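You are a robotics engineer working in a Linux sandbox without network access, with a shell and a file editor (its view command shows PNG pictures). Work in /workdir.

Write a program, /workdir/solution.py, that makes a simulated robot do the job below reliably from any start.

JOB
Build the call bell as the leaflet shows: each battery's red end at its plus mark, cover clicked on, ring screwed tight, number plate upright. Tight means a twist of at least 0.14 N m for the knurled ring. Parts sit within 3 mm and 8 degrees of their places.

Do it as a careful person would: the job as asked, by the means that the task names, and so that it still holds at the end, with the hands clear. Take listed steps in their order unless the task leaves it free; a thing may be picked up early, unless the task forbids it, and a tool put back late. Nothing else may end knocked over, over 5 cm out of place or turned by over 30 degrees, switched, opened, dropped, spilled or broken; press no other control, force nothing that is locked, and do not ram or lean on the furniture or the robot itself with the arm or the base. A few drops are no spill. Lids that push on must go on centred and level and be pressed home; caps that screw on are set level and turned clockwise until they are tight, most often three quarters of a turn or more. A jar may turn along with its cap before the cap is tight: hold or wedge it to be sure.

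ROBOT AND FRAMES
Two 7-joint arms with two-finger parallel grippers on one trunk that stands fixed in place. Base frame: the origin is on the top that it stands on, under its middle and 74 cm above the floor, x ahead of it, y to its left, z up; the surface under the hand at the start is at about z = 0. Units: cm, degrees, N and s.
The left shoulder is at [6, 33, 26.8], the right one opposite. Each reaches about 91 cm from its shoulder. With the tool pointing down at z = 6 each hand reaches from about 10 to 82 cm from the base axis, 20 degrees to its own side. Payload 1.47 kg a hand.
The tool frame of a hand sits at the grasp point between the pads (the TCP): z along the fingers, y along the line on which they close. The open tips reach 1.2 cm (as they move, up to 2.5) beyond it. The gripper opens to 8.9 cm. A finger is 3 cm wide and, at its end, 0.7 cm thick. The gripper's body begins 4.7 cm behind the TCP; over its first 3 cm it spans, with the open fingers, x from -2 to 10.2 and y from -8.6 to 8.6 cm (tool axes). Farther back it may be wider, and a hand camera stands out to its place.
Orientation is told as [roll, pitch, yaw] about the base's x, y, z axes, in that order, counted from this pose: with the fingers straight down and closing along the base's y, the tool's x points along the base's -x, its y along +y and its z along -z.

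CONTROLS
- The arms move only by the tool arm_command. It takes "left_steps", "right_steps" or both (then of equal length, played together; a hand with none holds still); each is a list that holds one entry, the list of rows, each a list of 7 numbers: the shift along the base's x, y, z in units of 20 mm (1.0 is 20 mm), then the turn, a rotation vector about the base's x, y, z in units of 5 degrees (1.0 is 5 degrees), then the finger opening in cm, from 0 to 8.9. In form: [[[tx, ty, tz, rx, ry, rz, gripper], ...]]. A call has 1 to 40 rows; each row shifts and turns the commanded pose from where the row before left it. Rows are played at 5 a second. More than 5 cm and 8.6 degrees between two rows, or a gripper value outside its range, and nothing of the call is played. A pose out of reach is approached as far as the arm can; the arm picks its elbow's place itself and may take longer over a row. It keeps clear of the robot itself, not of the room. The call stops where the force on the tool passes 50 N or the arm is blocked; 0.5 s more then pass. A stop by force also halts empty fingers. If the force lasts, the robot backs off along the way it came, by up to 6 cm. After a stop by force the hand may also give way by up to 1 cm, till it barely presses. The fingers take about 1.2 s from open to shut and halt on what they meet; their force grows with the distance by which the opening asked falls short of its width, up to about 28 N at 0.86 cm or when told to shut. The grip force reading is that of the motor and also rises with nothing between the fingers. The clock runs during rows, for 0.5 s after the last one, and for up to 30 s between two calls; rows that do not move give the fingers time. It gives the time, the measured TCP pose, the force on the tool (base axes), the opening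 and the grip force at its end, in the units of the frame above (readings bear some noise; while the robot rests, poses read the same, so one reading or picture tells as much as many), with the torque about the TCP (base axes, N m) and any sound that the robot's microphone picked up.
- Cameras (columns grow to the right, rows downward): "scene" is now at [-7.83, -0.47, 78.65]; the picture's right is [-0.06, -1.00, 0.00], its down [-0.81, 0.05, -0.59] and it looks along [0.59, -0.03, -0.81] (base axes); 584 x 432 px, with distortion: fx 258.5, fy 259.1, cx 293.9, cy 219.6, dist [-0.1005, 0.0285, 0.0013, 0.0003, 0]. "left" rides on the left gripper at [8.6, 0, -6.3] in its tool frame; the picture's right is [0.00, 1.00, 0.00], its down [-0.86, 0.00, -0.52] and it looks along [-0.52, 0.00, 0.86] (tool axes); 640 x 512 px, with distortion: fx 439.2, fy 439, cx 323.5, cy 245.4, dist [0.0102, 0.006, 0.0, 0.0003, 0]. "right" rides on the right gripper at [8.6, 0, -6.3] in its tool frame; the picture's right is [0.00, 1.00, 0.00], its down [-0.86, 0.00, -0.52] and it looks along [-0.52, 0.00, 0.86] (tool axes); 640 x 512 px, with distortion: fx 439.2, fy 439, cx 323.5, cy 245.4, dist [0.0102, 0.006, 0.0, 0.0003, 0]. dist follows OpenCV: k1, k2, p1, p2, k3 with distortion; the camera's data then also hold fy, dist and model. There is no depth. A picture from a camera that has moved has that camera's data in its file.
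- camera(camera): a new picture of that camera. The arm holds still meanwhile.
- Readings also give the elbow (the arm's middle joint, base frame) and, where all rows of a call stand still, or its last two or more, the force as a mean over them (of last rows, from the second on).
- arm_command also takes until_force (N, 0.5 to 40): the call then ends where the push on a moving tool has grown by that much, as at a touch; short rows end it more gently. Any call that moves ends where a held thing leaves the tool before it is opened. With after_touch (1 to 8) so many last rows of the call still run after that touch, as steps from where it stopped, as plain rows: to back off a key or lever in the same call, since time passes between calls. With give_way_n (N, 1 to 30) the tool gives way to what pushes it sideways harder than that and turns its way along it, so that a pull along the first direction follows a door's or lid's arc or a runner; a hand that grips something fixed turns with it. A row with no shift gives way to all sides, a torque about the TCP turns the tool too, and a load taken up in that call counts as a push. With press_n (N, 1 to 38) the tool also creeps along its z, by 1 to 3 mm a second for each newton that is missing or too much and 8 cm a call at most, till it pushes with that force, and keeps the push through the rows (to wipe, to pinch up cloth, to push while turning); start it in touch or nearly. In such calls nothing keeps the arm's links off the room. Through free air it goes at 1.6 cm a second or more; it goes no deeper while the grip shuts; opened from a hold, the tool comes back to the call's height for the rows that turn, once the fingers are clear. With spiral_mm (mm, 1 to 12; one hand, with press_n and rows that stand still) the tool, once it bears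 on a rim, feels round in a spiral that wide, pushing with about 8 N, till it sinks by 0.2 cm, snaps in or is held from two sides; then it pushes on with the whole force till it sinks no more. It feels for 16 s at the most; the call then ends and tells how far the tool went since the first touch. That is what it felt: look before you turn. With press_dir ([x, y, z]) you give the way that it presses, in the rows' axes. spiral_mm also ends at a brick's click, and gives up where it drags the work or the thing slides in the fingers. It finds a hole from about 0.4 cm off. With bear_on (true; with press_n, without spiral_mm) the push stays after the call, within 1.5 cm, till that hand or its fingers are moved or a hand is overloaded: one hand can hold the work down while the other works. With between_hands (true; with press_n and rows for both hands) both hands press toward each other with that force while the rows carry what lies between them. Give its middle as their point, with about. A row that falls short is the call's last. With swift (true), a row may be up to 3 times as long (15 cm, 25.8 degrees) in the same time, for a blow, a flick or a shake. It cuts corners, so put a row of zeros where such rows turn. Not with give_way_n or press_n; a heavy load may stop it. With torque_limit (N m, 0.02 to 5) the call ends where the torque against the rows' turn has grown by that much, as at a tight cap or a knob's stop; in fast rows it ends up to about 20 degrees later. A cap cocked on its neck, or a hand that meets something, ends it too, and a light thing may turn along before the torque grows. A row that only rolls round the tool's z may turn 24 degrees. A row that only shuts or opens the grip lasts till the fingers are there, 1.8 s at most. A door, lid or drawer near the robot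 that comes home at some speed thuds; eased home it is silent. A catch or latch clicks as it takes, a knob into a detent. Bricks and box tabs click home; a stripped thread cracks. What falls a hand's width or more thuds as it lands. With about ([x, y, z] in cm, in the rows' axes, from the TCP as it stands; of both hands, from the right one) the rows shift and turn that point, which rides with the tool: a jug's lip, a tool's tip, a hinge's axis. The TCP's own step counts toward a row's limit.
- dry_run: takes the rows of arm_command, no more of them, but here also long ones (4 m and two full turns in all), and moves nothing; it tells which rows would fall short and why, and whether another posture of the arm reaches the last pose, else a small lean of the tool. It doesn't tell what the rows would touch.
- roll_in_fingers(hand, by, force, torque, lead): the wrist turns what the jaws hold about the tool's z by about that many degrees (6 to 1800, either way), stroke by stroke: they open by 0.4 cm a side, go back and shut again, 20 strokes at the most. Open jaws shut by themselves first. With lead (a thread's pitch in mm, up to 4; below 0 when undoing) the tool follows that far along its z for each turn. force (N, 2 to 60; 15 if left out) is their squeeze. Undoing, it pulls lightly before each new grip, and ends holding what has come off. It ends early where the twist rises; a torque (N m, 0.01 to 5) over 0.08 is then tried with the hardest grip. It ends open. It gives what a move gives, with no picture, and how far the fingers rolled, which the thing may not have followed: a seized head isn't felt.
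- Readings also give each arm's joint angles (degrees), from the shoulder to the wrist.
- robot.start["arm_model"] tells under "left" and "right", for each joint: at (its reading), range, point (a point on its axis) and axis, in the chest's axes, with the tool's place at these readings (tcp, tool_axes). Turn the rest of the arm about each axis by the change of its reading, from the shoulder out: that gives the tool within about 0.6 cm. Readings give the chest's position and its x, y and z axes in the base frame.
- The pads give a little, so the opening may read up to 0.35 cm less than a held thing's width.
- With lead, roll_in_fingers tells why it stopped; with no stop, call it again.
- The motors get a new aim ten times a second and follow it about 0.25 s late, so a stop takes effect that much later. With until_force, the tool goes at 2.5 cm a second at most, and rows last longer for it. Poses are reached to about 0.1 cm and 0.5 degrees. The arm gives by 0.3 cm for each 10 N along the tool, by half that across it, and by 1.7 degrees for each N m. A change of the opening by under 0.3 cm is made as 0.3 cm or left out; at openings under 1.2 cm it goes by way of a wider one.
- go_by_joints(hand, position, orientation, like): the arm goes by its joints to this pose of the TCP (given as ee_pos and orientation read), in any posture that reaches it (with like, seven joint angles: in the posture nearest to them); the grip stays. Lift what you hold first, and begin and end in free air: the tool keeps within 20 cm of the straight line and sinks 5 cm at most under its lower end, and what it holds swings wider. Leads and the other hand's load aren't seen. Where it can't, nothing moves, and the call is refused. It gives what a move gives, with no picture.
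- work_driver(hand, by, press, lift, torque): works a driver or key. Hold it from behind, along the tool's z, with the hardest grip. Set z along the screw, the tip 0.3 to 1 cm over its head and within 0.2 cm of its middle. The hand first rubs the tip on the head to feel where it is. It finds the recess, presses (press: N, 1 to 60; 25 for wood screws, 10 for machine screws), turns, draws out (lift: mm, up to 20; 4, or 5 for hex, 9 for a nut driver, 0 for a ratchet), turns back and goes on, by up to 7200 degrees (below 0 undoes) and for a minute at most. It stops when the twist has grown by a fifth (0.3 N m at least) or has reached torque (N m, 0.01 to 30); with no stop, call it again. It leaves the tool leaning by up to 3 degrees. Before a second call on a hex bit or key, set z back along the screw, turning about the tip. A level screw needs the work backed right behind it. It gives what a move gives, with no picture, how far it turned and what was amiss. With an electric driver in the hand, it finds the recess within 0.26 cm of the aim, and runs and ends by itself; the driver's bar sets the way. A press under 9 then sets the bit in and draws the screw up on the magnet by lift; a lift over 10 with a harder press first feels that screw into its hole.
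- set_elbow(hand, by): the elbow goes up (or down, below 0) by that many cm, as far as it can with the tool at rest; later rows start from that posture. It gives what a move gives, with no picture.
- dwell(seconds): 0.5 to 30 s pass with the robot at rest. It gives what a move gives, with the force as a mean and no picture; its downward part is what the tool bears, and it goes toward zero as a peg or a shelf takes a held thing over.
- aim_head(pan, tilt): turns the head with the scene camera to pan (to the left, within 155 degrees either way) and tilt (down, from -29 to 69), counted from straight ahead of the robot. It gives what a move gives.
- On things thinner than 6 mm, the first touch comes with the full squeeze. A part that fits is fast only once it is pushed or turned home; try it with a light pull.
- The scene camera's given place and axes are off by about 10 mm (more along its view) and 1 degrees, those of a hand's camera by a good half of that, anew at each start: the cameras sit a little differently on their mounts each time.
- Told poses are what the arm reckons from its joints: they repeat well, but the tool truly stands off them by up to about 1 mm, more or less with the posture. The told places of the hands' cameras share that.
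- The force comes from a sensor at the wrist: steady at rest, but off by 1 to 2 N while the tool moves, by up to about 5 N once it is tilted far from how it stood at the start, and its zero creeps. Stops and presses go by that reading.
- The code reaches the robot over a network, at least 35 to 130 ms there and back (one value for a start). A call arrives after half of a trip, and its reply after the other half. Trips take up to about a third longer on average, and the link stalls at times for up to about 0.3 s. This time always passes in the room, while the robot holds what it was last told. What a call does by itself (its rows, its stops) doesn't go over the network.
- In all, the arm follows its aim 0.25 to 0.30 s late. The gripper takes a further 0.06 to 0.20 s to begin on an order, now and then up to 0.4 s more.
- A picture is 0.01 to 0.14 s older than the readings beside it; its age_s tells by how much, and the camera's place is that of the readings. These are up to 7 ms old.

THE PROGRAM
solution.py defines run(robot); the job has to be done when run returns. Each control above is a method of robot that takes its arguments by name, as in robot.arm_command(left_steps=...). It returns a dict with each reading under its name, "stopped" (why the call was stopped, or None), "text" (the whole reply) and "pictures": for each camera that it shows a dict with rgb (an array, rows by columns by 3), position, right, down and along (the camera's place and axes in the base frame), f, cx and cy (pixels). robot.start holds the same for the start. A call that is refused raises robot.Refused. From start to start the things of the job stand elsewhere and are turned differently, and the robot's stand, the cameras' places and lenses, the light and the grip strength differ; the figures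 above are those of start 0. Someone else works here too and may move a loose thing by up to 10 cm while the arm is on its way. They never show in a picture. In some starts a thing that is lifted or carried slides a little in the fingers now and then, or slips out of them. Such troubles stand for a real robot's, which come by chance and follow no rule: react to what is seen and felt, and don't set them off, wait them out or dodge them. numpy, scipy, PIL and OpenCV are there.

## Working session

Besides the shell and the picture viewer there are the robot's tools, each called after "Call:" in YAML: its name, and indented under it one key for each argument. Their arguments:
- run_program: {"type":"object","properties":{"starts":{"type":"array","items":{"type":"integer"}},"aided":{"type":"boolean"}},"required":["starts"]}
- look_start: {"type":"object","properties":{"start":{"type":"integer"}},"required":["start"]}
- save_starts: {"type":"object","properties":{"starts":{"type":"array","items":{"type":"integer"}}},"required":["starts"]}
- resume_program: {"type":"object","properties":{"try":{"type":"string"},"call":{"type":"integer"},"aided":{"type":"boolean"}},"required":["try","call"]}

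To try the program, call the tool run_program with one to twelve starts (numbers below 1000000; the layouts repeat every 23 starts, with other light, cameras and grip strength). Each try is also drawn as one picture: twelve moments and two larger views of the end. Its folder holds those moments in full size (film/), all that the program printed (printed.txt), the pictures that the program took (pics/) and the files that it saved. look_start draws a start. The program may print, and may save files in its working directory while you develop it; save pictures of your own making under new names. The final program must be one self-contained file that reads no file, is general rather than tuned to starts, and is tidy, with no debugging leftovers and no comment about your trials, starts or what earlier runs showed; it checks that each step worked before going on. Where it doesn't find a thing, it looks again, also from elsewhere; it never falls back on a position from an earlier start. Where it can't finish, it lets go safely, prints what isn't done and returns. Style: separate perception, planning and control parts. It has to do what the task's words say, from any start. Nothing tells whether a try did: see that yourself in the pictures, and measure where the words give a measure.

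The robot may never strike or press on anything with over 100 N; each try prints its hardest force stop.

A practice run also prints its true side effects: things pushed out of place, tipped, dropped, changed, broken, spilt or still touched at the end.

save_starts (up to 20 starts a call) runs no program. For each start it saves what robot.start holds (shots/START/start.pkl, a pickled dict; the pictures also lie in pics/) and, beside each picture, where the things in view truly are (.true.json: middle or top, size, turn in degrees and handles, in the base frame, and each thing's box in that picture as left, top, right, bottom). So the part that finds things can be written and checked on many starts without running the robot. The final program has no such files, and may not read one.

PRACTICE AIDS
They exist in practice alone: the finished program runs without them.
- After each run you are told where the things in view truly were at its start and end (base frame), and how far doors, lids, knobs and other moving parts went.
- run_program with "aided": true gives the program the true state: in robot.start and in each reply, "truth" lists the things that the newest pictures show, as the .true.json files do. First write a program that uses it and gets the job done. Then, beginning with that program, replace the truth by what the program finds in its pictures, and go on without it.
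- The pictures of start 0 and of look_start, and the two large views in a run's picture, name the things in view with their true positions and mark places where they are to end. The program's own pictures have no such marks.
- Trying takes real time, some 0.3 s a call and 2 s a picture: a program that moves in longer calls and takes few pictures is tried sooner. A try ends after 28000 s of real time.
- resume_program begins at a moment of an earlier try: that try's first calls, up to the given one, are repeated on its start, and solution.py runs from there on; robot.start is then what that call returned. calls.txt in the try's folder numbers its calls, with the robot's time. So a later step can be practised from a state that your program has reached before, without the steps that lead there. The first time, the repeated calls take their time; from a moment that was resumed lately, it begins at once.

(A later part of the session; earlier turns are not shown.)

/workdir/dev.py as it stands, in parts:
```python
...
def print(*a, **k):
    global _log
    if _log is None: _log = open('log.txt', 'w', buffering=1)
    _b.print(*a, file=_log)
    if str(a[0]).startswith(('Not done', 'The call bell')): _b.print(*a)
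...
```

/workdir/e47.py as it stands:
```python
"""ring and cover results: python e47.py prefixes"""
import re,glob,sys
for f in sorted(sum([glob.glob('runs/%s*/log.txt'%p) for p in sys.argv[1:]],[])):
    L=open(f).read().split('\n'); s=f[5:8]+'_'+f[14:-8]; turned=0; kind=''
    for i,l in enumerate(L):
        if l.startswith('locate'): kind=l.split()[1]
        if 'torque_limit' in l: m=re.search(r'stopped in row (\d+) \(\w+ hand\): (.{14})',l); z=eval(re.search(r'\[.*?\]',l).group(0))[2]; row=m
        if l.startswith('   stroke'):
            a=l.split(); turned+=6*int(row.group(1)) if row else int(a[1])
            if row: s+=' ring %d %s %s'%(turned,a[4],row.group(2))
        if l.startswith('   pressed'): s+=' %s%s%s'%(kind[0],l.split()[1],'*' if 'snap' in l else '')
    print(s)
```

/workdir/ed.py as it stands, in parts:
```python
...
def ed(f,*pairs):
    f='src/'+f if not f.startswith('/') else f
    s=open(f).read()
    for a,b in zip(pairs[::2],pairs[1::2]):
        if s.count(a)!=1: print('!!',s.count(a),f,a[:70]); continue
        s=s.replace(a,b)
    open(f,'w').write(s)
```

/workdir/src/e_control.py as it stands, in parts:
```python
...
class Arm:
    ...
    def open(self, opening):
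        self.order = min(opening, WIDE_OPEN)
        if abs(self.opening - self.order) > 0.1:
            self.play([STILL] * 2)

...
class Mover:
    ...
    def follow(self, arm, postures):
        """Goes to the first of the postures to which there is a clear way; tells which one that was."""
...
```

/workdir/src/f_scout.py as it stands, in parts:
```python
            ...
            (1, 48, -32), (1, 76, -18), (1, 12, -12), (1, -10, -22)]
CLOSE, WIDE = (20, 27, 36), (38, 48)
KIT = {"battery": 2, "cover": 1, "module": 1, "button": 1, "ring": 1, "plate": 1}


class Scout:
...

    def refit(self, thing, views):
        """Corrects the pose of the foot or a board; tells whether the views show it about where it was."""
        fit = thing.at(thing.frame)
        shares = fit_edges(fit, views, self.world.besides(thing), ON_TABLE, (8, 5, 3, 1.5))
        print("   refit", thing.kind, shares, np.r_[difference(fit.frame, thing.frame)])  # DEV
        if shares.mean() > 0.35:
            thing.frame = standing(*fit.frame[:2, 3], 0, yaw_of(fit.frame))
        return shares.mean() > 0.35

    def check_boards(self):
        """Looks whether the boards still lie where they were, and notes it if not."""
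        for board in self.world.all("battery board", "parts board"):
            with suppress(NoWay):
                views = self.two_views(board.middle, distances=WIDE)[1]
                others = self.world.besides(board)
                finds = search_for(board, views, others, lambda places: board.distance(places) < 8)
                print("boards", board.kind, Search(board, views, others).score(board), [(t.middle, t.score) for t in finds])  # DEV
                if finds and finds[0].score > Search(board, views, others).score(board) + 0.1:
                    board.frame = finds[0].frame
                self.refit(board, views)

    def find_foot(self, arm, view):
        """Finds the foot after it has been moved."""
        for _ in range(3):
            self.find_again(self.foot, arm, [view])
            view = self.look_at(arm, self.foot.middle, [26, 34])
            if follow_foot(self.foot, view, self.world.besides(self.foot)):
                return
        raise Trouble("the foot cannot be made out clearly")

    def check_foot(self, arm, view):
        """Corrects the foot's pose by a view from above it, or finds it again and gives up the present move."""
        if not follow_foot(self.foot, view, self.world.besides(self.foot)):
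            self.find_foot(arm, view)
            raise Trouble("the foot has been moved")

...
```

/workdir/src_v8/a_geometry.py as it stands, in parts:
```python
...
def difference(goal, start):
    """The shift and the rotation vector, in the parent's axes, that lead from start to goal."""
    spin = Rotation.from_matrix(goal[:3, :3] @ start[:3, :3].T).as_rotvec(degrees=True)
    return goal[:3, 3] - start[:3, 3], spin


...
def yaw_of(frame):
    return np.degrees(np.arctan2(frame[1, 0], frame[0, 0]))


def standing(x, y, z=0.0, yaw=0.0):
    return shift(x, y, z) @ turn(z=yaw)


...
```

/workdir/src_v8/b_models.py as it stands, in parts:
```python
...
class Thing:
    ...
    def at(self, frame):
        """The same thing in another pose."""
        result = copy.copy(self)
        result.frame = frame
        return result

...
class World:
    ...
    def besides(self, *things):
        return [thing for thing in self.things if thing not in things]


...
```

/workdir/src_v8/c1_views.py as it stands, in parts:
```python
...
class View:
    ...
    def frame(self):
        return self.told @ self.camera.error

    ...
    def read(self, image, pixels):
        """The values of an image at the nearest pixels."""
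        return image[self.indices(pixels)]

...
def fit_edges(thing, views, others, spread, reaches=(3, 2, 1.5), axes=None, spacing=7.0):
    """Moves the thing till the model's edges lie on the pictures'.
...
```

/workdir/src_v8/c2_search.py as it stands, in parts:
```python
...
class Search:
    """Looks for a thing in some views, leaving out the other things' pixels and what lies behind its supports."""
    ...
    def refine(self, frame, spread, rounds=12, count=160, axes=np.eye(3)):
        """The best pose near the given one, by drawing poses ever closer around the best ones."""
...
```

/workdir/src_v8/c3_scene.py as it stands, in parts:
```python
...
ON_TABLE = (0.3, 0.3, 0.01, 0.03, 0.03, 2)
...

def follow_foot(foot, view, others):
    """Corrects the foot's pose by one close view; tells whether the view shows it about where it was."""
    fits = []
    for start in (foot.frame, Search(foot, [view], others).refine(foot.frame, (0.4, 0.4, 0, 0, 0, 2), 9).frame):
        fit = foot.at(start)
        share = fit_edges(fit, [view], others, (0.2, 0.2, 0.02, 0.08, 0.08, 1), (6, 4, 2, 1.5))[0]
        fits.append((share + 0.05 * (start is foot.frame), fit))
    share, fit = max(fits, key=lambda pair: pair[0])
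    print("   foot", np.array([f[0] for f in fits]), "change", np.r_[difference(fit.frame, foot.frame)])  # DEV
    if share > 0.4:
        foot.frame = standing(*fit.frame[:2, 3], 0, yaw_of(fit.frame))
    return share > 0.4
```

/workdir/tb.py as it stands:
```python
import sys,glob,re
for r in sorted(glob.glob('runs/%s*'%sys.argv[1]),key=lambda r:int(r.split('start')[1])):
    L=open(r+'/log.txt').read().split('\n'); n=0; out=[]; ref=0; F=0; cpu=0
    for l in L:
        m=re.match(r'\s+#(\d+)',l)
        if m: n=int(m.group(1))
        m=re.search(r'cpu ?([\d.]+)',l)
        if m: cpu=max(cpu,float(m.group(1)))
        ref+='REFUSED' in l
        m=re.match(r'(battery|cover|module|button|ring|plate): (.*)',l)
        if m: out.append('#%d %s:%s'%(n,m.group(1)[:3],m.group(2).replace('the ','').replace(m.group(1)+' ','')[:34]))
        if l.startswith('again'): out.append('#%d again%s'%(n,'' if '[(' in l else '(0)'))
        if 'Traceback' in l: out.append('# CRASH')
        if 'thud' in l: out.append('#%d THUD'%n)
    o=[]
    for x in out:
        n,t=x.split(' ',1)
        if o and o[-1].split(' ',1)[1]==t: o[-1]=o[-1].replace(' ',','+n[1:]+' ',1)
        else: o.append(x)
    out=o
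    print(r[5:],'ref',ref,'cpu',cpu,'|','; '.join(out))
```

```bash
cd /workdir; python tb.py 035 | cut -c1-260; grep -h -A1 '^boards' runs/035_*/log.txt | cut -c1-150 | head -48; for s in 146 149 151; do python sc.py 035_start$s | tail -2 | cut -c1-330; done; python e47.py 035 | cut -c1-200
```

```text
035_start142 ref 2 cpu 10.1 | #76 bat:fingers did not close on it; #81 again; #251 rin:slipped out of fingers; #346 pla:left hand met something on its way
035_start146 ref 0 cpu 9.5 | #18 again; #86 bat:slipped out of fingers
035_start149 ref 0 cpu 9.2 | #311 pla:left hand met something on its way; #331,341 pla:it did not go into its seat
035_start151 ref 0 cpu 9.5 | #307 pla:slipped out of fingers
035_start157 ref 0 cpu 9.7 | #186 but:is no longer where it was
035_start158 ref 0 cpu 9.6 | 
035_start160 ref 0 cpu 10.8 | #76 bat:fingers did not close on it; #80 again; #92 bat:slipped out of fingers
035_start161 ref 0 cpu 9.5 | 
035_start162 ref 0 cpu 9.2 | 
035_start163 ref 0 cpu 9.3 | #125,129 bat:there is no way to get hold of it; #307,316 rin:it did not go into its seat
035_start164 ref 0 cpu 9.1 | #297 pla:left hand met something on its way
boards battery board 0.7471068942513708 [(array([19.39,  8.84,  0.48]), 0.800847338460868)]
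   refit battery board [0.72 0.78] [-0.05 -0.07 -0.01 -0.    0.    0.57]
--
boards parts board 0.7805816614000693 [(array([57.88, 11.41,  0.98]), 0.8066153600234542)]
   refit parts board [0.63 0.74] [-0.09  0.01 -0.01  0.    0.    0.09]
--
boards battery board 0.709073655646144 [(array([31.79, 11.04,  0.48]), 0.751555966934576)]
   refit battery board [0.63 0.27] [-0.11  0.08 -0.   -0.    0.   -0.18]
--
boards parts board 0.7020455135881295 [(array([71.24,  9.65,  0.99]), 0.7423526259469085)]
   refit parts board [0.5  0.54] [-0.16 -0.11 -0.   -0.01 -0.   -0.1 ]
--
boards battery board 0.781760594085033 [(array([28.4 , 10.48,  0.48]), 0.8029150280963833)]
   refit battery board [0.78 0.33] [-0.11  0.07  0.   -0.   -0.   -0.04]
--
boards parts board 0.8160813486430711 [(array([68.  ,  9.9 ,  0.98]), 0.8193439610886812)]
   refit parts board [0.76 0.75] [-0.   -0.    0.   -0.    0.   -0.01]
--
boards battery board 0.8237943115325007 [(array([31.96, 11.03,  0.48]), 0.8450324032160578)]
   refit battery board [0.64 0.67] [-0.06 -0.05 -0.    0.01 -0.   -0.05]
--
boards parts board 0.7948035089596276 [(array([69.16, 10.07,  0.99]), 0.8160735964164676)]
   refit parts board [0.73 0.62] [-0.08 -0.04 -0.01  0.01  0.    0.15]
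--
boards battery board 0.8033965505999336 [(array([27.14, 11.14,  0.48]), 0.8133854914413956)]
   refit battery board [0.73 0.44] [ 0.01  0.05 -0.01 -0.    0.   -0.04]
--
boards parts board 0.8230338547791447 [(array([66.84, 13.27,  0.99]), 0.8249678776976979)]
   refit parts board [0.84 0.64] [ 0.04 -0.02 -0.01  0.   -0.    0.18]
--
boards battery board 0.835139619258845 [(array([27.26,  9.19,  0.48]), 0.8503560249832973)]
   refit battery board [0.84 0.71] [-0.05 -0.03 -0.   -0.   -0.    0.29]
--
boards parts board 0.8255342611387092 [(array([65.52, 14.29,  0.99]), 0.8223994323148339)]
   refit parts board [0.72 0.78] [ 0.03 -0.03  0.01 -0.   -0.    0.07]
--
boards battery board 0.7526214944478122 [(array([30.93, 11.49,  0.48]), 0.809364308520419)]
   refit battery board [0.82 0.46] [-0.12 -0.09 -0.    0.01  0.01  0.01]
--
boards parts board 0.7656874386738852 [(array([73.57, 16.67,  0.99]), 0.8002873954892714)]
   refit parts board [0.54 0.78] [ 0.15  0.    0.    0.   -0.    0.02]
--
boards battery board 0.8316858007297752 [(array([31.34,  6.  ,  0.48]), 0.8483112719541722)]
   refit battery board [0.79 0.65] [-0.01  0.04 -0.   -0.    0.   -0.16]
--
boards parts board 0.8125857714350992 [(array([73.33,  6.89,  0.98]), 0.8298226923981843)]
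   refit parts board [0.81 0.75] [ 0.02 -0.03  0.   -0.   -0.   -0.19]
--
350/p80 pla (71.0 2.4 3.9) y177 t0 s73/73 plan 2.7 chk0.76 held l12 w0.48 i236 pl1.3 touch-0.06
378/p86 pla (48.7 9.8 4.2) y29 t0 s74/74 [The call bell is built.]
296/p67 pla (67.8 2.4 3.9) y179 t0 s83/71 plan 1.8 chk0.74 held l0 w0.48 i333 pl1.0 [the left hand met something on its way] held l-0 w0.48 i257 pl0.6 touch0.47 touchcpu0.0>0.40 [it did not go into its seat] pl0.5 touch0.42 touchcpu0.0>0.40 [it did not go into its seat] held l0 w0.48 i230 pl0.6 touch0.03
367/p80 pla (51.5 15.0 4.5) y-58 t0 s77/83 [The call bell is built.]
312/p75 pla (70.8 2.7 3.9) y-167 t0 s83/65 plan 1.9 chk0.91 held l12 w0.48 i320 pl0.8 touch0.94 touchcpu0.0>-0.08
339/p81 pla (54.3 10.9 4.3) y-74 t0 s75/78 [The call bell is built.]
035_142 b0.02 b0.01 c0.02* ring 738 0.23 the torque gre
035_146 b0.02 b0.03 c0.00* ring 720 0.24 the torque gre
035_149 b-0.02 b-0.02 c-0.03* ring 732 0.24 the torque gre
035_151 b-0.03 b-0.05 c-0.05* ring 720 0.23 the torque gre
035_157 b0.00 b-0.01 c-0.01* ring 720 0.24 the torque gre
035_158 b0.04 b0.03 c0.02* ring 720 0.25 the torque gre
035_160 b-0.02 b-0.02 c-0.02* ring 726 0.52 the torque gre
035_161 b0.01 b0.02 c0.03* ring 726 0.25 the torque gre
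035_162 b-0.02 b-0.01 c-0.02* ring 738 0.22 the torque gre
035_163 b-0.01 b-0.01 c0.00* ring 720 0.28 the torque gre
035_164 b0.00 b0.01 c0.01* ring 720 0.25 the torque gre
```

```bash
cd /workdir && python sc.py 035_start163 | cut -c1-420; python sc.py 035_start160 | tail -4 | cut -c1-300;  python sc.py 035_start142 | tail -7 | cut -c1-300; python sc.py 035_start151 | tail -4 | cut -c1-300
```

```text
31/p12 bat (17.2 -28.9 0.8) y-5 t0 s79/79 plan 9.2 chk0.89 held r-25 w1.37 i366 pl1.4 touch0.67 touchcpu0.0>-0.17
82/p18 bat (17.5 1.8 2.4) y-38 t0 s74/81 pressed-0.01
93/p20 bat (17.6 1.9 2.4) y-38 t0 s82/73
97/p22 bat (13.6 -8.8 0.7) y-138 t0 s78/79 plan 6.2 chk0.91 held r25 w1.4 i195 pl1.6 touch0.63 touchcpu0.0>-0.10
125/p28 bat (16.3 -0.7 2.4) y143 t0 s78/77 plan  [there is no way to get hold of it]
129/p30 bat (16.3 -0.7 2.4) y143 t0 s77/84 plan  [there is no way to get hold of it]
141/p36 bat (16.3 -0.6 2.4) y143 t0 s73/73 pressed-0.01
152/p38 bat (16.3 -0.6 2.4) y143 t0 s74/76
156/p40 cov (27.0 -20.9 2.0) y-142 t0 s83/81 plan 2.2 chk0.97 held r-12 w6.41 i400 pl0.6 touch0.09
183/p46 cov (17.0 0.6 2.5) y-127 t0 s82/80 pressed0.00
196/p48 cov (17.0 0.5 2.5) y-127 t0 s84/83
200/p50 mod (17.0 21.9 1.8) y-5 t28 s80/82 plan 9.4 chk0.78 held l3 w3.84 i437 pl0.8 touch-0.02
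234/p56 mod (21.5 6.5 2.5) y91 t0 s75/64
238/p58 but (35.3 14.6 1.6) y54 t27 s73/78 plan 1.4 chk0.56 held l-14 w3.19 i291 pl0.3 touch0.61 touchcpu0.0>0.27
273/p64 but (21.5 6.4 3.8) y120 t0 s77/73
277/p66 rin (25.3 30.0 2.2) y69 t0 s80/75 plan 3.1 chk0.93 held l-24 w5.6 i478 pl0.4 touch0.56 touchcpu0.0>0.45 [it did not go into its seat] pl0.2 touch0.48 touchcpu0.0>0.39 [it did not go into its seat]
332/p74 rin (27.9 -30.2 1.1) y61 t0 s80/82 plan 0.7 chk0.91 held l-0 w5.6 i428 pl0.6 touch0.14
359/p80 rin (21.5 6.7 3.0) y11 t0 s72/64 st210:0.00 st210:0.00 st210:0.00 st210:0.28
402/p86 pla (35.0 23.7 4.0) y-95 t0 s68/66 plan 1.3 chk0.79 held l-0 w0.48 i367 pl0.7 touch0.03
433/p92 pla (23.4 0.6 4.4) y-126 t0 s74/74 [The call bell is built.]
249/p64 rin (73.6 15.7 2.1) y-71 t0 s77/82 plan 1.2 chk0.85 held l0 w5.59 i429 pl0.5 touch0.60 touchcpu0.0>-0.21
274/p70 rin (51.2 16.6 3.0) y-4 t0 s70/67 st210:0.00 st210:0.00 st210:0.00 st210:0.52
321/p76 pla (74.2 9.2 3.9) y-174 t0 s80/73 plan 2.0 chk0.97 held l12 w0.48 i241 pl0.8 touch0.95 touchcpu0.0>-0.05
347/p82 pla (56.2 12.7 4.4) y-93 t0 s77/81 [The call bell is built.]
209/p52 but (67.4 15.7 1.5) y176 t25 s79/80 plan 2.4 chk0.88 held l-1 w3.11 i322 pl0.5 touch0.03
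235/p58 but (42.2 15.9 3.7) y-153 t0 s75/75
239/p60 rin (52.7 11.6 2.0) y168 t0 s78/81 plan 0.6 chk0.87 held l0 w5.49 i423 pl0.3 [the ring slipped out of the fingers]
256/p64 rin (52.5 10.3 2.1) y-175 t0 s77/82 plan 0.9 chk0.86 held l0 w5.57 i403 pl0.3 touch-0.03
285/p70 rin (42.2 15.9 2.9) y-150 t0 s75/73 st210:0.00 st210:0.00 st210:0.00 st210:0.23
331/p76 pla (57.4 3.9 4.0) y176 t0 s60/71 plan 1.5 chk0.81 held l0 w0.48 i298 pl0.7 [the left hand met something on its way] held l-1 w0.48 i276 pl0.5 touch1.07 touchcpu0.0>0.03
374/p84 pla (39.4 10.3 4.4) y-172 t0 s80/72 [The call bell is built.]
251/p65 rin (48.3 13.2 2.9) y56 t0 s82/73 st210:0.00 st210:0.00 st210:0.00 st210:0.23
299/p71 pla (70.8 2.8 3.9) y-167 t0 s81/70 plan 1.9 chk0.94 held l12 w0.48 i282 [the plate slipped out of the fingers]
312/p75 pla (70.8 2.7 3.9) y-167 t0 s83/65 plan 1.9 chk0.91 held l12 w0.48 i320 pl0.8 touch0.94 touchcpu0.0>-0.08
339/p81 pla (54.3 10.9 4.3) y-74 t0 s75/78 [The call bell is built.]
```

```bash
cd /workdir && awk '/#116 /,/#152 /' runs/035_start163/log.txt | grep -v ' go \| picture' | cut -c1-200; echo; awk '/#296 /,/#318 /' runs/035_start163/log.txt | grep -v ' go \| picture' | cut -c1-250
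```

```text
   #116 t197 cpu0.0 ar r [16.0, -0.29, 6.11] [-0.1, 25.6, -38.1] F [0.1, -0.5, -0.2] Mz -0.03 w 1.4 {'until_force': 12} 
   #117 t199 cpu0.0 ar r [15.99, -0.29, 5.4] [-0.1, 24.9, -38.1] F [0.4, -0.5, 0.3] Mz -0.03 w 1.4 {'until_force': 4.5} ['stopped in row 8 (right hand): TOUCHt']
   first touch 0.63
   #118 t212 cpu0.0 ar r [16.4, -0.75, 4.67] [-0.3, 26.4, -37.1] F [-0.3, -0.9, 0.4] Mz -0.1 w 1.37 {'press_n': 18, 'press_dir': [0.0, 0.0, -1.0], 'spiral_mm': 2.5} ['the right tool went since the fir
   #119 t213 cpu0.0 ar r [16.41, -0.74, 4.67] [-0.3, 26.4, -37.0] F [-0.3, -0.7, 0.3] Mz -0.07 w 1.37  
   after spiral -0.10
   #120 t214 cpu0.0 ar r [16.41, -0.75, 4.68] [-0.3, 26.4, -37.1] F [0.0, -0.8, 0.5] Mz -0.03 w 1.96  
   #121 t216 cpu0.0 ar r [16.4, -0.82, 7.93] [-0.3, 26.4, -37.0] F [-0.1, -0.4, 0.0] Mz -0.03 w 1.96  
   refit foot [0.43 0.4 ] [ 0.19 -0.18  0.01 -0.    0.   -0.68]
   level 0.88 0.89 tilt 0.1
locate battery [16.28 -0.68  2.4 ] yaw 142.9 tilt 0.0 [0.78 0.77]
   misfit 0.41 -0.00 1.7
plans []
battery: there is no way to get hold of it
   refit foot [0.81 0.96] [ 0.12 -0.03  0.02 -0.01  0.01  1.99]
   level 0.92 0.91 tilt 0.1
locate battery [16.29 -0.66  2.42] yaw 142.9 tilt 0.0 [0.77 0.84]
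   misfit 0.11 0.02 0.2
plans []
battery: there is no way to get hold of it
boards battery board 0.6848643216696073 [(array([ 26.37, -15.74,   0.48]), 0.8194826824712602)]
   refit battery board [0.82 0.61] [ 0.04 -0.02 -0.01 -0.    0.   -0.23]
boards parts board 0.751746755774087 [(array([27.36, 24.38,  0.99]), 0.7668158169955616)]
   refit parts board [0.67 0.65] [ 0.08 -0.02 -0.01 -0.    0.   -0.08]
   refit foot [0.8  0.79] [-0.02  0.02  0.01  0.02  0.01 -0.07]
   level 0.76 0.79 tilt 0.2
locate battery [16.27 -0.64  2.38] yaw 143.0 tilt 0.0 [0.73 0.73]
   misfit 0.13 -0.02 0.0
   #142 t251 cpu0.6 ar r [18.34, -2.7, 13.63] [0.0, -13.0, 134.9] F [0.1, -0.3, 0.2] Mz -0.02 w 0.0  
   #144 t254 cpu0.0 ar r [16.22, -0.54, 7.0] [-0.1, -0.1, 149.9] F [0.0, 0.1, 0.3] Mz -0.01 w 0.0 {'until_force': 12} 
   #145 t258 cpu0.0 ar r [16.19, -0.5, 5.48] [-0.1, -0.1, 149.9] F [0.0, -0.1, 0.7] Mz -0.01 w 0.0 {'until_force': 4.5} ['stopped in row 17 (right hand): TOUCHt']
   #146 t261 cpu0.0 ar r [16.29, -0.46, 5.49] [0.0, 0.0, 150.0] F [-0.4, -1.0, 2.5] Mz -0.02 w 0.0 {'until_force': 30} ['stopped in row 13 (right hand): TOUCHt']
   pressed -0.01 
   #147 t263 cpu0.0 ar r [16.14, -0.57, 8.46] [-0.1, -0.1, 149.9] F [0.0, 0.0, 0.1] Mz -0.01 w 0.0  
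   #148 t264 cpu0.0 ar r [16.14, -0.57, 8.45] [-0.1, -0.1, 149.9] F [0.1, 0.1, 0.2] Mz -0.01 w 4.96  

   #296 t486 cpu0.0 ar l [21.18, 6.37, 8.45] [0.1, -25.2, 173.1] F [-0.8, 0.1, 0.6] Mz 0.01 w 5.6 {'until_force': 12} 
   #297 t487 cpu0.0 ar l [21.18, 6.36, 8.44] [-0.4, -25.4, 173.9] F [-0.9, 0.1, 0.6] Mz 0.02 w 5.6 {'until_force': 12} 
   load ring steady 0.91 [1.11] change [0. 0. 0.] [0. 0. 0.]
   foot [0.69 0.63] change [ 0.02  0.    0.04  0.11 -0.04 -0.06]
   #299 t488 cpu0.2 ar l [21.27, 6.5, 8.46] [-0.1, -24.7, 173.2] F [-0.9, -0.1, 0.7] Mz -0.01 w 5.6 {'until_force': 12} 
   #300 t490 cpu0.0 ar l [21.17, 6.47, 8.45] [0.1, -25.2, 173.1] F [-0.7, 0.2, 0.5] Mz 0.02 w 5.6 {'until_force': 12} 
   #301 t491 cpu0.0 ar l [21.17, 6.39, 8.16] [0.1, -25.3, 173.1] F [-0.8, 0.1, 0.7] Mz 0.02 w 5.6 {'until_force': 12} 
   #302 t492 cpu0.0 ar l [21.3, 6.42, 8.25] [0.1, -25.2, 173.7] F [-0.8, 0.1, 0.5] Mz 0.01 w 5.6 {'until_force': 12} 
   #303 t493 cpu0.0 ar l [21.18, 6.5, 8.22] [0.1, -25.2, 173.1] F [-0.9, 0.1, 0.6] Mz 0.02 w 5.6 {'until_force': 12} 
   #304 t498 cpu0.0 ar l [21.13, 6.5, 5.89] [0.2, -25.1, 173.0] F [-0.8, 0.0, 2.0] Mz 0.02 w 5.6 {'until_force': 4.5} ['stopped in row 22 (left hand): TOUCHt']
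   first touch 0.56
   #305 t505 cpu0.0 ar l [21.01, 6.32, 5.78] [-0.6, -24.9, 172.6] F [-0.9, 0.9, 2.5] Mz 0.03 w 5.6 {'press_n': 9, 'press_dir': [0.0, 0.0, -1.0], 'spiral_mm': 2.5} ['the left tool went since the first touch: [-0.15, -0.16, -0.09]', 'stopped in row 10 
   #306 t506 cpu0.0 ar l [21.01, 6.32, 5.78] [-0.6, -24.9, 172.5] F [-1.1, 1.0, 1.6] Mz 0.01 w 5.6  
   after spiral 0.45
   #307 t508 cpu0.0 ar l [21.21, 6.46, 10.43] [-0.1, -25.0, 173.4] F [-0.9, 0.2, 0.3] Mz 0.02 w 5.6  
   placing 0.2
   load ring steady 0.12 [0.55 0.39 0.46 0.46 0.45] change [0. 0. 0.] [0. 0. 0.]
   foot [0.76 0.68] change [-0.01  0.02  0.03  0.06  0.02  0.11]
   #310 t512 cpu0.4 ar l [21.21, 6.45, 8.46] [0.1, -25.5, 173.3] F [-0.9, 0.3, 0.6] Mz 0.03 w 5.6 {'until_force': 12} 
   load ring steady 0.13 [0.55 0.45 0.43 0.45 0.45] change [0. 0. 0.] [0. 0. 0.]
   foot [0.69 0.62] change [ 0.03 -0.02  0.03  0.09 -0.04 -0.11]
   #312 t513 cpu0.5 ar l [21.21, 6.45, 8.28] [-0.1, -24.9, 173.3] F [-0.8, 0.2, 0.7] Mz 0.02 w 5.6 {'until_force': 12} 
   #313 t519 cpu0.0 ar l [21.29, 6.38, 5.81] [-0.1, -25.0, 173.4] F [-0.6, 0.1, 1.3] Mz 0.02 w 5.57 {'until_force': 4.5} ['stopped in row 23 (left hand): TOUCHt']
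   first touch 0.48
   #314 t526 cpu0.0 ar l [21.34, 6.5, 5.72] [0.5, -25.3, 171.4] F [-0.4, 0.5, 2.9] Mz 0.03 w 5.57 {'press_n': 9, 'press_dir': [0.0, 0.0, -1.0], 'spiral_mm': 2.5} ['the left tool went since the first touch: [0.06, 0.16, -0.07]', 'stopped in row 10 (le
   #315 t527 cpu0.0 ar l [21.34, 6.5, 5.72] [0.5, -25.3, 171.5] F [-0.4, 0.4, 2.6] Mz 0.03 w 5.57  
   after spiral 0.39
   #316 t529 cpu0.0 ar l [21.22, 6.43, 10.38] [0.1, -25.1, 173.1] F [-0.8, 0.2, 0.5] Mz 0.02 w 5.57  
```

```bash
cd /workdir && cp dev_plain.py dev.py && cat > p1.py <<'EOF'
from ed import ed
s=open('src/c3_scene.py').read()
i=s.index('def follow_foot(')
s=s[:i]+'''def follow(thing, views, others, freedom=ON_TABLE, reaches=(8, 5, 3, 1.5)):
    """Corrects the pose of the foot or a board; tells whether the views show it about where it was."""
    fits = []
    for start in (thing.frame, Search(thing, views, others).refine(thing.frame, (0.4, 0.4, 0, 0, 0, 2), 9).frame):
        fit = thing.at(start)
        share = fit_edges(fit, views, others, freedom, reaches).mean()
        fits.append((share + 0.05 * (start is thing.frame), fit))
    share, fit = max(fits, key=lambda pair: pair[0])
    print("   follow", thing.kind, np.array([f[0] for f in fits]), "change", np.r_[difference(fit.frame, thing.frame)])  # DEV
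    if share > 0.4:
        thing.frame = standing(*fit.frame[:2, 3], 0, yaw_of(fit.frame))
    return share > 0.4


'''
open('src/c3_scene.py','w').write(s)
s=open('src/f_scout.py').read()
i=s.index('    def refit(');j=s.index('    def check_boards')
s=s[:i]+'''    def refit(self, thing, views, *limits):
        return follow(thing, views, self.world.besides(thing), *limits)

'''+s[j:]
open('src/f_scout.py','w').write(s)
ed('f_scout.py',
'''            if follow_foot(self.foot, view, self.world.besides(self.foot)):''','''            if self.refit(self.foot, [view], *BY_ONE_VIEW):''',
'''        if not follow_foot(self.foot, view, self.world.besides(self.foot)):''','''        if not self.refit(self.foot, [view], *BY_ONE_VIEW):''',
'''CLOSE, WIDE = (20, 27, 36), (38, 48)
''','''CLOSE, WIDE = (20, 27, 36), (38, 48)
BY_ONE_VIEW = (0.2, 0.2, 0.02, 0.08, 0.08, 1), (6, 4, 2, 1.5)
''')
EOF
python p1.py; grep -n 'follow_foot\|def follow' src/* sim.py; grep -n -A32 '^def fit_edges' src/c1_views.py
```

```text
src/c3_scene.py:267:def follow(thing, views, others, freedom=ON_TABLE, reaches=(8, 5, 3, 1.5)):
src/e_control.py:180:    def follow(self, arm, postures):
121:def fit_edges(thing, views, others, spread, reaches=(3, 2, 1.5), axes=None, spacing=7.0):
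122-    """Moves the thing till the model's edges lie on the pictures'.
123-
124-    spread is how far the thing may go in each of its six freedoms (along the base's axes or the given ones).
125-    Returns the share of edge points that agree with each view.
126-    """
127-    start, pivot = thing.frame, pose(thing.middle, axes)
128-
129-    def place(values):
130-        thing.frame = pivot @ nudge(values * spread) @ inverse(pivot) @ start
131-
132-    def misses(values):
133-        place(values)
134-        return [((view.project(apply(thing.frame, points)) - edges) * normals).sum(1)
135-                for view, points, normals, edges, _ in matches]
136-
137-    values = np.zeros(6)
138-    for reach in reaches:
139-        matches = []
140-        for view in views:
141-            points, normals = outline(thing, view, others, spacing)
142-            if len(points):
143-                edges, found = nearest_edges(view, view.project(apply(thing.frame, points)), normals, reach)
144-                matches.append((view, points[found], normals[found], edges[found], len(points)))
145-        if sum(len(match[1]) for match in matches) < 12:
146-            thing.frame = start
147-            return np.zeros(len(views))
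148-        for _ in range(4):
149-            miss = np.concatenate(misses(values))
150-            rates = np.transpose([np.concatenate(misses(values + step)) - miss for step in 0.01 * np.eye(6)]) / 0.01
151-            weighted = rates.T / (1 + (miss / (0.3 * reach)) ** 2)
152-            values = values - np.linalg.solve(weighted @ rates + np.eye(6), weighted @ miss + values)
153-        place(values)
```

```bash
cd /workdir && cat > e60.py <<'EOF'
import glob,re,numpy as np
R=[];F=[]
for f in sorted(glob.glob('runs/03[0345]_*/log.txt')):
    n=0
    for l in open(f):
        m=re.match(r'   #(\d+)',l)
        if m: n=int(m[1])
        m=re.match(r'   refit foot \[(.*?)\]',l)
        if m: R.append((np.mean([float(x) for x in m[1].split()]),f[5:17],n,l.strip()[:90]))
        m=re.match(r'   foot \[(.*?)\]',l)
        if m: F.append((max(float(x) for x in m[1].split()),f[5:17],n,l.strip()[:90]))
for L in (R,F):
    print(len(L),np.histogram([x[0] for x in L],np.arange(0,1.11,.1))[0])
    for x in sorted(L):
        if 0.25<x[0]<0.53: print(x[1:])
EOF
python e60.py
```

```text
514 [  1   0   0   2  12  27  71 176 206  19   0]
('035_start146', 18, 'refit foot [0.31 0.39] [-0.17  0.11  0.02  0.01  0.   -0.17]')
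('030_start125', 256, 'refit foot [0.29 0.45] [-0.25  0.08 -0.01  0.   -0.   -0.33]')
('030_start126', 154, 'refit foot [0.44 0.36] [-0.2   0.03 -0.   -0.01 -0.    0.05]')
('035_start163', 125, 'refit foot [0.43 0.4 ] [ 0.19 -0.18  0.01 -0.    0.   -0.68]')
('034_start146', 18, 'refit foot [0.44 0.42] [-0.19  0.2  -0.02 -0.   -0.01 -0.01]')
('033_start135', 52, 'refit foot [0.4  0.48] [-0.09 -0.05  0.02 -0.01  0.    0.01]')
('030_start122', 151, 'refit foot [0.35 0.55] [-0.14  0.03  0.07  0.01 -0.02  0.11]')
('033_start133', 164, 'refit foot [0.48 0.43] [ 0.01  0.01  0.02  0.    0.   -0.1 ]')
('033_start133', 86, 'refit foot [0.35 0.57] [-0.02  0.01  0.03  0.    0.01 -0.01]')
('035_start146', 378, 'refit foot [0.61 0.33] [ 0.02 -0.02 -0.02 -0.    0.01 -0.54]')
('030_start122', 193, 'refit foot [0.68 0.27] [-0.14  0.04  0.04  0.01 -0.01  0.2 ]')
('030_start122', 19, 'refit foot [0.39 0.58] [0.02 0.04 0.04 0.   0.03 0.02]')
('035_start160', 245, 'refit foot [0.64 0.33] [-0.03 -0.03  0.01  0.01  0.   -0.26]')
('030_start127', 18, 'refit foot [0.66 0.33] [ 0.11  0.01  0.01 -0.01 -0.01 -0.  ]')
('034_start149', 49, 'refit foot [0.8 0.2] [ 0.02 -0.08  0.04  0.01  0.01  0.03]')
('035_start160', 170, 'refit foot [0.84 0.16] [-0.02 -0.07  0.   -0.01 -0.    0.13]')
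('034_start146', 227, 'refit foot [0.38 0.63] [-0.01  0.07 -0.02 -0.    0.   -0.39]')
('034_start146', 256, 'refit foot [0.76 0.26] [ 0.1   0.18 -0.04 -0.01 -0.01 -0.66]')
('033_start133', 175, 'refit foot [0.44 0.6 ] [-0.08 -0.04  0.03  0.01  0.01 -0.25]')
('035_start146', 242, 'refit foot [0.22 0.82] [-0.04  0.05 -0.04  0.   -0.01 -0.28]')
866 [  1   0   1   0   0   3  33 158 378 250  42]
```

```bash
cd /workdir && cat > p1.py <<'EOF'
from ed import ed
ed('c3_scene.py',
'''    fits = []
    for start in (thing.frame, Search(thing, views, others).refine(thing.frame, (0.4, 0.4, 0, 0, 0, 2), 9).frame):
        fit = thing.at(start)
        share = fit_edges(fit, views, others, freedom, reaches).mean()
        fits.append((share + 0.05 * (start is thing.frame), fit))
''','''    search, fits = Search(thing, views, others), []
    for spread in (0.0, 0.4, 1.2):
        fit = search.refine(thing.frame, spread * np.array((1, 1, 0, 0, 0, 5)), 9 if spread else 0)
        fits.append((fit_edges(fit, views, others, freedom, reaches).mean() - spread / 8, fit))
''',
'''    if share > 0.4:
        thing.frame = standing(*fit.frame[:2, 3], 0, yaw_of(fit.frame))
    return share > 0.4
''','''    if share > 0.35:
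        thing.frame = standing(*fit.frame[:2, 3], 0, yaw_of(fit.frame))
    return share > 0.35
''',
'def follow(thing,','def keep_track(thing,')
ed('f_scout.py','return follow(thing,','return keep_track(thing,')
EOF
python p1.py; ./build.sh; tail -22 src/c3_scene.py; grep -n 'refit\|"   foot' sc.py tb.py | head
```

```text
        offset, spin = difference(slid.frame, part.frame)
        fits.append((imprint_match(slid, view) - 0.08 * np.linalg.norm(offset) - 0.005 * np.linalg.norm(spin), slid))
    best = max(fits, key=lambda pair: pair[0])[1]
    offset, spin = (axes.T @ change for change in difference(best.frame, part.frame))
    print("   load", part.kind, "steady %.2f" % steady, np.array([f[0] for f in fits]), "change", offset, spin)  # DEV
    part.frame = best.frame
    return np.hypot(offset[0], offset[2]) > 0.2 or abs(spin[1]) > 3


def keep_track(thing, views, others, freedom=ON_TABLE, reaches=(8, 5, 3, 1.5)):
    """Corrects the pose of the foot or a board; tells whether the views show it about where it was."""
    search, fits = Search(thing, views, others), []
    for spread in (0.0, 0.4, 1.2):
        fit = search.refine(thing.frame, spread * np.array((1, 1, 0, 0, 0, 5)), 9 if spread else 0)
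        fits.append((fit_edges(fit, views, others, freedom, reaches).mean() - spread / 8, fit))
    share, fit = max(fits, key=lambda pair: pair[0])
    print("   follow", thing.kind, np.array([f[0] for f in fits]), "change", np.r_[difference(fit.frame, thing.frame)])  # DEV
    if share > 0.35:
        thing.frame = standing(*fit.frame[:2, 3], 0, yaw_of(fit.frame))
    return share > 0.35
```

Call:
run_program:
  starts: [165,166,167,168,169,170,171,172,173,174,175,176]

```text
start 165: the program ran to its end; ended at 612 s after 352 calls; force stops 0; side effects: none; picture: runs/036_start165/film.png
truly, at the start (base frame, cm): call bell foot middle [39.1, 14.2, 1.4], turned -172.0 degrees; bell battery middle [19.9, 25.5, 0.7], turned -109.0 degrees; bell battery middle [6.8, 3.1, 0.7], turned 59.0 degrees; radio module middle [61.4, 18.5, 2.1], turned 65.0 degrees; bell button middle [67.4, 15.7, 1.5], turned -2.0 degrees; table number plate middle [57.4, 3.9, 4.0], turned 176.0 degrees; battery cover middle [26.0, -0.4, 1.8], turned 96.0 degrees; knurled ring middle [52.7, 11.6, 2.1], turned -91.0 degrees; call bell leaflet middle [39.5, -17.3, 13.3], turned 173.0 degrees; bell parts board middle [58.0, 11.4, 1.0], turned 176.0 degrees; battery board middle [19.4, 8.8, 0.9], turned 180.0 degrees
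truly, at the end (base frame, cm): call bell foot middle [38.8, 14.5, 1.4], turned -172.0 degrees; bell button middle [42.3, 16.2, 3.8], turned -19.0 degrees; table number plate middle [39.3, 10.6, 4.4], turned -172.0 degrees; battery cover middle [35.0, 15.2, 2.5], turned 8.0 degrees; knurled ring middle [42.3, 16.1, 2.6], turned -98.0 degrees
The call bell is built.

start 166: the program ran to its end; ended at 690 s after 416 calls; force stops 0; side effects: none; picture: runs/036_start166/film.png
truly, at the start (base frame, cm): call bell foot middle [20.5, -2.7, 1.4], turned 128.0 degrees; bell battery middle [12.5, -23.0, 0.7], turned -149.0 degrees; bell battery middle [16.4, -34.3, 0.7], turned -98.0 degrees; radio module middle [20.9, 17.1, 2.1], turned 23.0 degrees; bell button middle [32.9, 26.4, 1.8], turned 108.0 degrees; table number plate middle [35.5, 17.9, 4.0], turned -92.0 degrees; battery cover middle [30.9, -24.2, 2.1], turned 20.0 degrees; knurled ring middle [29.0, 18.1, 2.1], turned -92.0 degrees; call bell leaflet middle [52.3, -0.2, 13.3], turned -81.0 degrees; battery board middle [26.7, -20.4, 0.9], turned -92.0 degrees; bell parts board middle [28.0, 18.1, 1.0], turned -92.0 degrees
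truly, at the end (base frame, cm): call bell foot middle [20.7, -2.7, 1.4], turned 129.0 degrees; bell button middle [23.9, -4.9, 3.8], turned 172.0 degrees; table number plate middle [17.7, -5.1, 4.4], turned 129.0 degrees; battery cover middle [19.3, 0.9, 2.5], turned 129.0 degrees; knurled ring middle [23.9, -4.9, 2.6], turned -130.0 degrees
The call bell is built.

start 167: the program ran to its end; ended at 541 s after 328 calls; force stops 0; side effects: none; picture: runs/036_start167/film.png
truly, at the start (base frame, cm): call bell foot middle [49.0, 10.9, 1.4], turned -173.0 degrees; bell battery middle [36.3, 10.8, 1.7], turned -19.0 degrees; bell battery middle [23.2, 19.3, 0.7], turned 85.0 degrees; radio module middle [74.6, 9.1, 2.1], turned -156.0 degrees; bell button middle [63.6, 19.0, 1.8], turned -109.0 degrees; table number plate middle [73.4, 4.8, 4.0], turned -167.0 degrees; battery cover middle [34.8, 1.4, 2.1], turned -126.0 degrees; knurled ring middle [65.4, 6.1, 2.1], turned 101.0 degrees; call bell leaflet middle [54.7, -15.0, 13.3], turned -173.0 degrees; battery board middle [30.7, 8.0, 0.9], turned -172.0 degrees
truly, at the end (base frame, cm): call bell foot middle [49.0, 10.8, 1.4], turned -174.0 degrees; bell button middle [52.6, 12.3, 3.8], turned -106.0 degrees; table number plate middle [49.4, 6.9, 4.4], turned -174.0 degrees; battery cover middle [45.2, 11.6, 2.5], turned -174.0 degrees; knurled ring middle [52.6, 12.4, 2.6], turned 89.0 degrees
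The call bell is built.

start 168: the program ran to its end; ended at 563 s after 350 calls; force stops 0; side effects: none; picture: runs/036_start168/film.png
truly, at the start (base frame, cm): call bell foot middle [49.9, 9.8, 1.4], turned -90.0 degrees; bell battery middle [35.8, 16.5, 1.7], turned -79.0 degrees; bell battery middle [19.1, 26.2, 0.7], turned 132.0 degrees; radio module middle [60.2, 4.6, 1.7], turned 141.0 degrees; bell button middle [79.1, 14.2, 1.4], turned 79.0 degrees; table number plate middle [69.7, 5.9, 4.0], turned -179.0 degrees; battery cover middle [24.8, 4.9, 2.1], turned 25.0 degrees; knurled ring middle [62.2, 13.3, 2.1], turned -104.0 degrees; call bell leaflet middle [47.6, -11.2, 13.3], turned -176.0 degrees; battery board middle [30.5, 10.8, 0.9], turned -180.0 degrees
truly, at the end (base frame, cm): call bell foot middle [49.6, 9.8, 1.4], turned -91.0 degrees; bell button middle [48.4, 13.6, 3.8], turned 60.0 degrees; table number plate middle [53.5, 9.8, 4.4], turned -91.0 degrees; battery cover middle [48.3, 6.2, 2.5], turned 89.0 degrees; knurled ring middle [48.4, 13.6, 2.6], turned -72.0 degrees
The call bell is built.

start 169: the program ran to its end; ended at 583 s after 342 calls; force stops 0; side effects: none; picture: runs/036_start169/film.png
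truly, at the start (base frame, cm): call bell foot middle [50.7, 6.5, 1.4], turned 30.0 degrees; bell battery middle [37.2, 22.9, 0.7], turned -86.0 degrees; bell battery middle [25.8, 15.9, 1.7], turned -118.0 degrees; radio module middle [71.3, 18.7, 2.1], turned 91.0 degrees; bell button middle [78.2, 14.1, 1.8], turned -66.0 degrees; table number plate middle [71.0, 2.4, 4.0], turned 177.0 degrees; battery cover middle [33.4, 3.9, 2.1], turned -76.0 degrees; knurled ring middle [71.3, 8.9, 2.1], turned 177.0 degrees; call bell leaflet middle [51.3, -13.7, 13.3], turned 179.0 degrees; battery board middle [31.7, 11.1, 0.9], turned 179.0 degrees
truly, at the end (base frame, cm): call bell foot middle [50.6, 6.4, 1.4], turned 29.0 degrees; bell button middle [48.0, 3.6, 3.8], turned -108.0 degrees; table number plate middle [48.7, 9.8, 4.4], turned 29.0 degrees; battery cover middle [54.4, 7.2, 2.5], turned -151.0 degrees; knurled ring middle [48.0, 3.6, 2.6], turned -165.0 degrees
The call bell is built.

start 170: the program ran to its end; ended at 554 s after 328 calls; force stops 0; side effects: none; picture: runs/036_start170/film.png
truly, at the start (base frame, cm): call bell foot middle [46.3, 12.6, 1.4], turned -173.0 degrees; bell battery middle [28.2, 14.1, 1.7], turned 100.0 degrees; bell battery middle [20.0, 15.0, 1.7], turned -87.0 degrees; radio module middle [57.3, 25.9, 2.1], turned -54.0 degrees; bell button middle [63.5, 15.4, 1.8], turned -31.0 degrees; table number plate middle [66.3, 10.0, 4.0], turned -177.0 degrees; battery cover middle [25.1, 3.8, 2.1], turned -117.0 degrees; knurled ring middle [75.0, 14.6, 2.0], turned 90.0 degrees; call bell leaflet middle [45.6, -10.8, 13.3], turned -171.0 degrees; bell parts board middle [65.9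, 17.5, 1.0], turned -177.0 degrees; battery board middle [23.5, 12.9, 0.9], turned 180.0 degrees; red uniform t-shirt middle [92.4, 8.1, 4.0], its own corners (two of the hem, then the upper outer ends) [[91.3, 19.9, 0.6], [93.6, 7.3, 0.2], [80.1, 16.7, 0.9], [97.9, 17.2, 0.1]], the middle of its top edge [90.9, -3.7, 0.5], 13% lying open
truly, at the end (base frame, cm): call bell foot middle [46.4, 12.7, 1.4], turned -173.0 degrees; bell button middle [50.0, 14.4, 3.8], turned -58.0 degrees; table number plate middle [46.9, 8.8, 4.4], turned -173.0 degrees; battery cover middle [42.5, 13.5, 2.5], turned 7.0 degrees; knurled ring middle [49.9, 14.4, 2.6], turned 129.0 degrees
The call bell is built.

start 171: the program ran to its end; ended at 621 s after 351 calls; force stops 0; side effects: none; picture: runs/036_start171/film.png
truly, at the start (base frame, cm): call bell foot middle [45.7, 8.2, 1.4], turned 85.0 degrees; bell battery middle [25.5, 19.6, 1.7], turned 160.0 degrees; bell battery middle [16.0, 18.6, 1.5], turned -174.0 degrees; radio module middle [64.2, 19.7, 2.1], turned -66.0 degrees; bell button middle [71.2, 17.7, 1.8], turned 20.0 degrees; table number plate middle [62.6, 5.6, 4.0], turned 178.0 degrees; battery cover middle [16.4, 4.7, 2.1], turned 132.0 degrees; knurled ring middle [62.9, 12.1, 2.1], turned 178.0 degrees; call bell leaflet middle [35.3, -14.7, 13.3], turned -173.0 degrees; battery board middle [21.6, 9.5, 0.9], turned -165.0 degrees; bell parts board middle [63.0, 13.1, 1.0], turned 178.0 degrees
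truly, at the end (base frame, cm): call bell foot middle [45.0, 8.3, 1.4], turned 89.0 degrees; bell button middle [46.1, 4.5, 3.8], turned -48.0 degrees; table number plate middle [41.1, 8.3, 4.4], turned 89.0 degrees; battery cover middle [46.3, 11.9, 2.5], turned 89.0 degrees; knurled ring middle [46.1, 4.5, 2.6], turned 177.0 degrees
The call bell is built.

start 172: the program ran to its end; ended at 503 s after 319 calls; force stops 0; side effects: none; picture: runs/036_start172/film.png
truly, at the start (base frame, cm): call bell foot middle [48.4, 12.6, 1.4], turned -61.0 degrees; bell battery middle [30.1, 22.7, 0.7], turned -101.0 degrees; bell battery middle [22.0, 14.1, 1.7], turned -50.0 degrees; radio module middle [61.6, 10.8, 2.1], turned 12.0 degrees; bell button middle [71.8, 20.1, 1.5], turned -30.0 degrees; table number plate middle [67.9, 2.4, 4.0], turned 179.0 degrees; battery cover middle [28.2, 1.1, 2.1], turned 83.0 degrees; knurled ring middle [68.1, 8.9, 2.1], turned 179.0 degrees; call bell leaflet middle [54.7, -15.8, 13.3], turned -176.0 degrees; battery board middle [28.6, 10.4, 0.9], turned -178.0 degrees; bell parts board middle [68.1, 9.9, 1.0], turned 179.0 degrees
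truly, at the end (base frame, cm): call bell foot middle [48.5, 12.5, 1.4], turned -61.0 degrees; bell button middle [45.6, 15.1, 3.8], turned 2.0 degrees; table number plate middle [51.9, 14.4, 4.4], turned -61.0 degrees; battery cover middle [49.2, 8.7, 2.5], turned 119.0 degrees; knurled ring middle [45.6, 15.2, 2.6], turned -145.0 degrees
The call bell is built.

start 173: the program ran to its end; ended at 575 s after 337 calls; force stops 0; side effects: none; picture: runs/036_start173/film.png
truly, at the start (base frame, cm): call bell foot middle [52.3, 11.1, 1.4], turned 110.0 degrees; bell battery middle [33.0, 15.1, 1.7], turned -145.0 degrees; bell battery middle [26.3, 18.7, 1.7], turned -151.0 degrees; radio module middle [65.7, 12.8, 2.1], turned 19.0 degrees; bell button middle [79.3, -1.2, 1.6], turned 33.0 degrees; table number plate middle [69.9, -4.1, 4.0], turned 174.0 degrees; battery cover middle [35.6, 4.1, 2.1], turned 177.0 degrees; knurled ring middle [64.0, 1.4, 2.1], turned -88.0 degrees; call bell leaflet middle [39.8, -17.4, 13.3], turned 168.0 degrees; battery board middle [30.4, 9.7, 0.9], turned 162.0 degrees; bell parts board middle [70.7, 3.4, 1.0], turned 174.0 degrees
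truly, at the end (base frame, cm): call bell foot middle [52.1, 11.1, 1.4], turned 109.0 degrees; bell button middle [54.5, 7.9, 3.8], turned 8.0 degrees; table number plate middle [48.5, 9.9, 4.4], turned 109.0 degrees; battery cover middle [52.1, 15.0, 2.5], turned 109.0 degrees; knurled ring middle [54.4, 8.0, 2.6], turned -54.0 degrees
The call bell is built.

start 174: the program ran to its end; ended at 559 s after 340 calls; force stops 0; side effects: none; picture: runs/036_start174/film.png
truly, at the start (base frame, cm): call bell foot middle [50.5, 9.9, 1.4], turned -74.0 degrees; bell battery middle [38.9, 18.9, 1.7], turned 147.0 degrees; bell battery middle [28.7, 13.3, 1.7], turned -125.0 degrees; radio module middle [62.9, 18.9, 1.9], turned -96.0 degrees; bell button middle [62.8, -1.4, 1.6], turned 77.0 degrees; table number plate middle [70.9, 2.7, 4.0], turned -167.0 degrees; battery cover middle [29.8, 3.8, 2.1], turned 37.0 degrees; knurled ring middle [74.9, 11.8, 2.1], turned -58.0 degrees; call bell leaflet middle [54.4, -16.7, 13.3], turned 175.0 degrees; battery board middle [32.0, 11.0, 0.9], turned 175.0 degrees; bell parts board middle [69.2, 10.0, 1.0], turned -167.0 degrees
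truly, at the end (base frame, cm): call bell foot middle [50.5, 9.9, 1.4], turned -74.0 degrees; bell button middle [48.4, 13.1, 3.8], turned 57.0 degrees; table number plate middle [54.3, 10.9, 4.4], turned -74.0 degrees; battery cover middle [50.4, 6.0, 2.5], turned 106.0 degrees; knurled ring middle [48.4, 13.1, 2.6], turned -30.0 degrees
The call bell is built.

start 175: the program ran to its end; ended at 720 s after 427 calls; force stops 0; side effects: none; picture: runs/036_start175/film.png
truly, at the start (base frame, cm): call bell foot middle [26.3, 24.9, 1.4], turned 65.0 degrees; bell battery middle [6.7, 20.1, 1.7], turned -137.0 degrees; bell battery middle [2.0, 13.2, 1.7], turned -4.0 degrees; bell button middle [40.9, 50.3, 1.8], turned -60.0 degrees; table number plate middle [45.7, 32.4, 4.0], turned -141.0 degrees; battery cover middle [14.6, 9.7, 2.1], turned 16.0 degrees; knurled ring middle [41.6, 37.5, 2.1], turned -141.0 degrees; call bell leaflet middle [41.9, 4.9, 13.3], turned -137.0 degrees; bell parts board middle [41.0, 38.2, 1.0], turned -141.0 degrees; red uniform t-shirt middle [68.4, 46.5, 4.0], its own corners (two of the hem, then the upper outer ends) [[60.9, 55.7, 0.6], [69.9, 46.4, 0.2], [53.4, 46.8, 0.9], [68.0, 57.2, 0.1]], the middle of its top edge [73.6, 35.9, 0.5], 13% lying open
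truly, at the end (base frame, cm): call bell foot middle [26.2, 25.1, 1.4], turned 65.0 degrees; bell button middle [25.7, 21.2, 3.8], turned 172.0 degrees; table number plate middle [22.7, 26.7, 4.4], turned 65.0 degrees; battery cover middle [28.9, 27.9, 2.5], turned 66.0 degrees; knurled ring middle [25.8, 21.2, 2.6], turned 134.0 degrees
The call bell is built.

start 176: the program ran to its end; ended at 533 s after 326 calls; force stops 0; side effects: none; picture: runs/036_start176/film.png
truly, at the start (base frame, cm): call bell foot middle [52.7, 14.3, 1.4], turned 77.0 degrees; bell battery middle [41.3, 9.5, 0.7], turned 126.0 degrees; bell battery middle [24.7, 15.7, 1.7], turned -30.0 degrees; radio module middle [79.0, 15.6, 2.1], turned -130.0 degrees; bell button middle [71.7, 13.9, 1.8], turned -81.0 degrees; table number plate middle [69.8, -0.1, 4.0], turned 177.0 degrees; battery cover middle [33.9, 2.3, 2.1], turned -15.0 degrees; knurled ring middle [64.0, 5.6, 2.1], turned -32.0 degrees; call bell leaflet middle [47.9, -16.9, 13.3], turned 172.0 degrees; battery board middle [30.3, 8.6, 0.9], turned 169.0 degrees; bell parts board middle [70.2, 7.4, 1.0], turned 177.0 degrees
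truly, at the end (base frame, cm): call bell foot middle [52.4, 14.1, 1.4], turned 77.0 degrees; bell button middle [52.8, 10.2, 3.8], turned -50.0 degrees; table number plate middle [48.6, 14.9, 4.4], turned 77.0 degrees; battery cover middle [54.4, 17.4, 2.5], turned -103.0 degrees; knurled ring middle [52.8, 10.2, 2.6], turned 2.0 degrees
The call bell is built.
```

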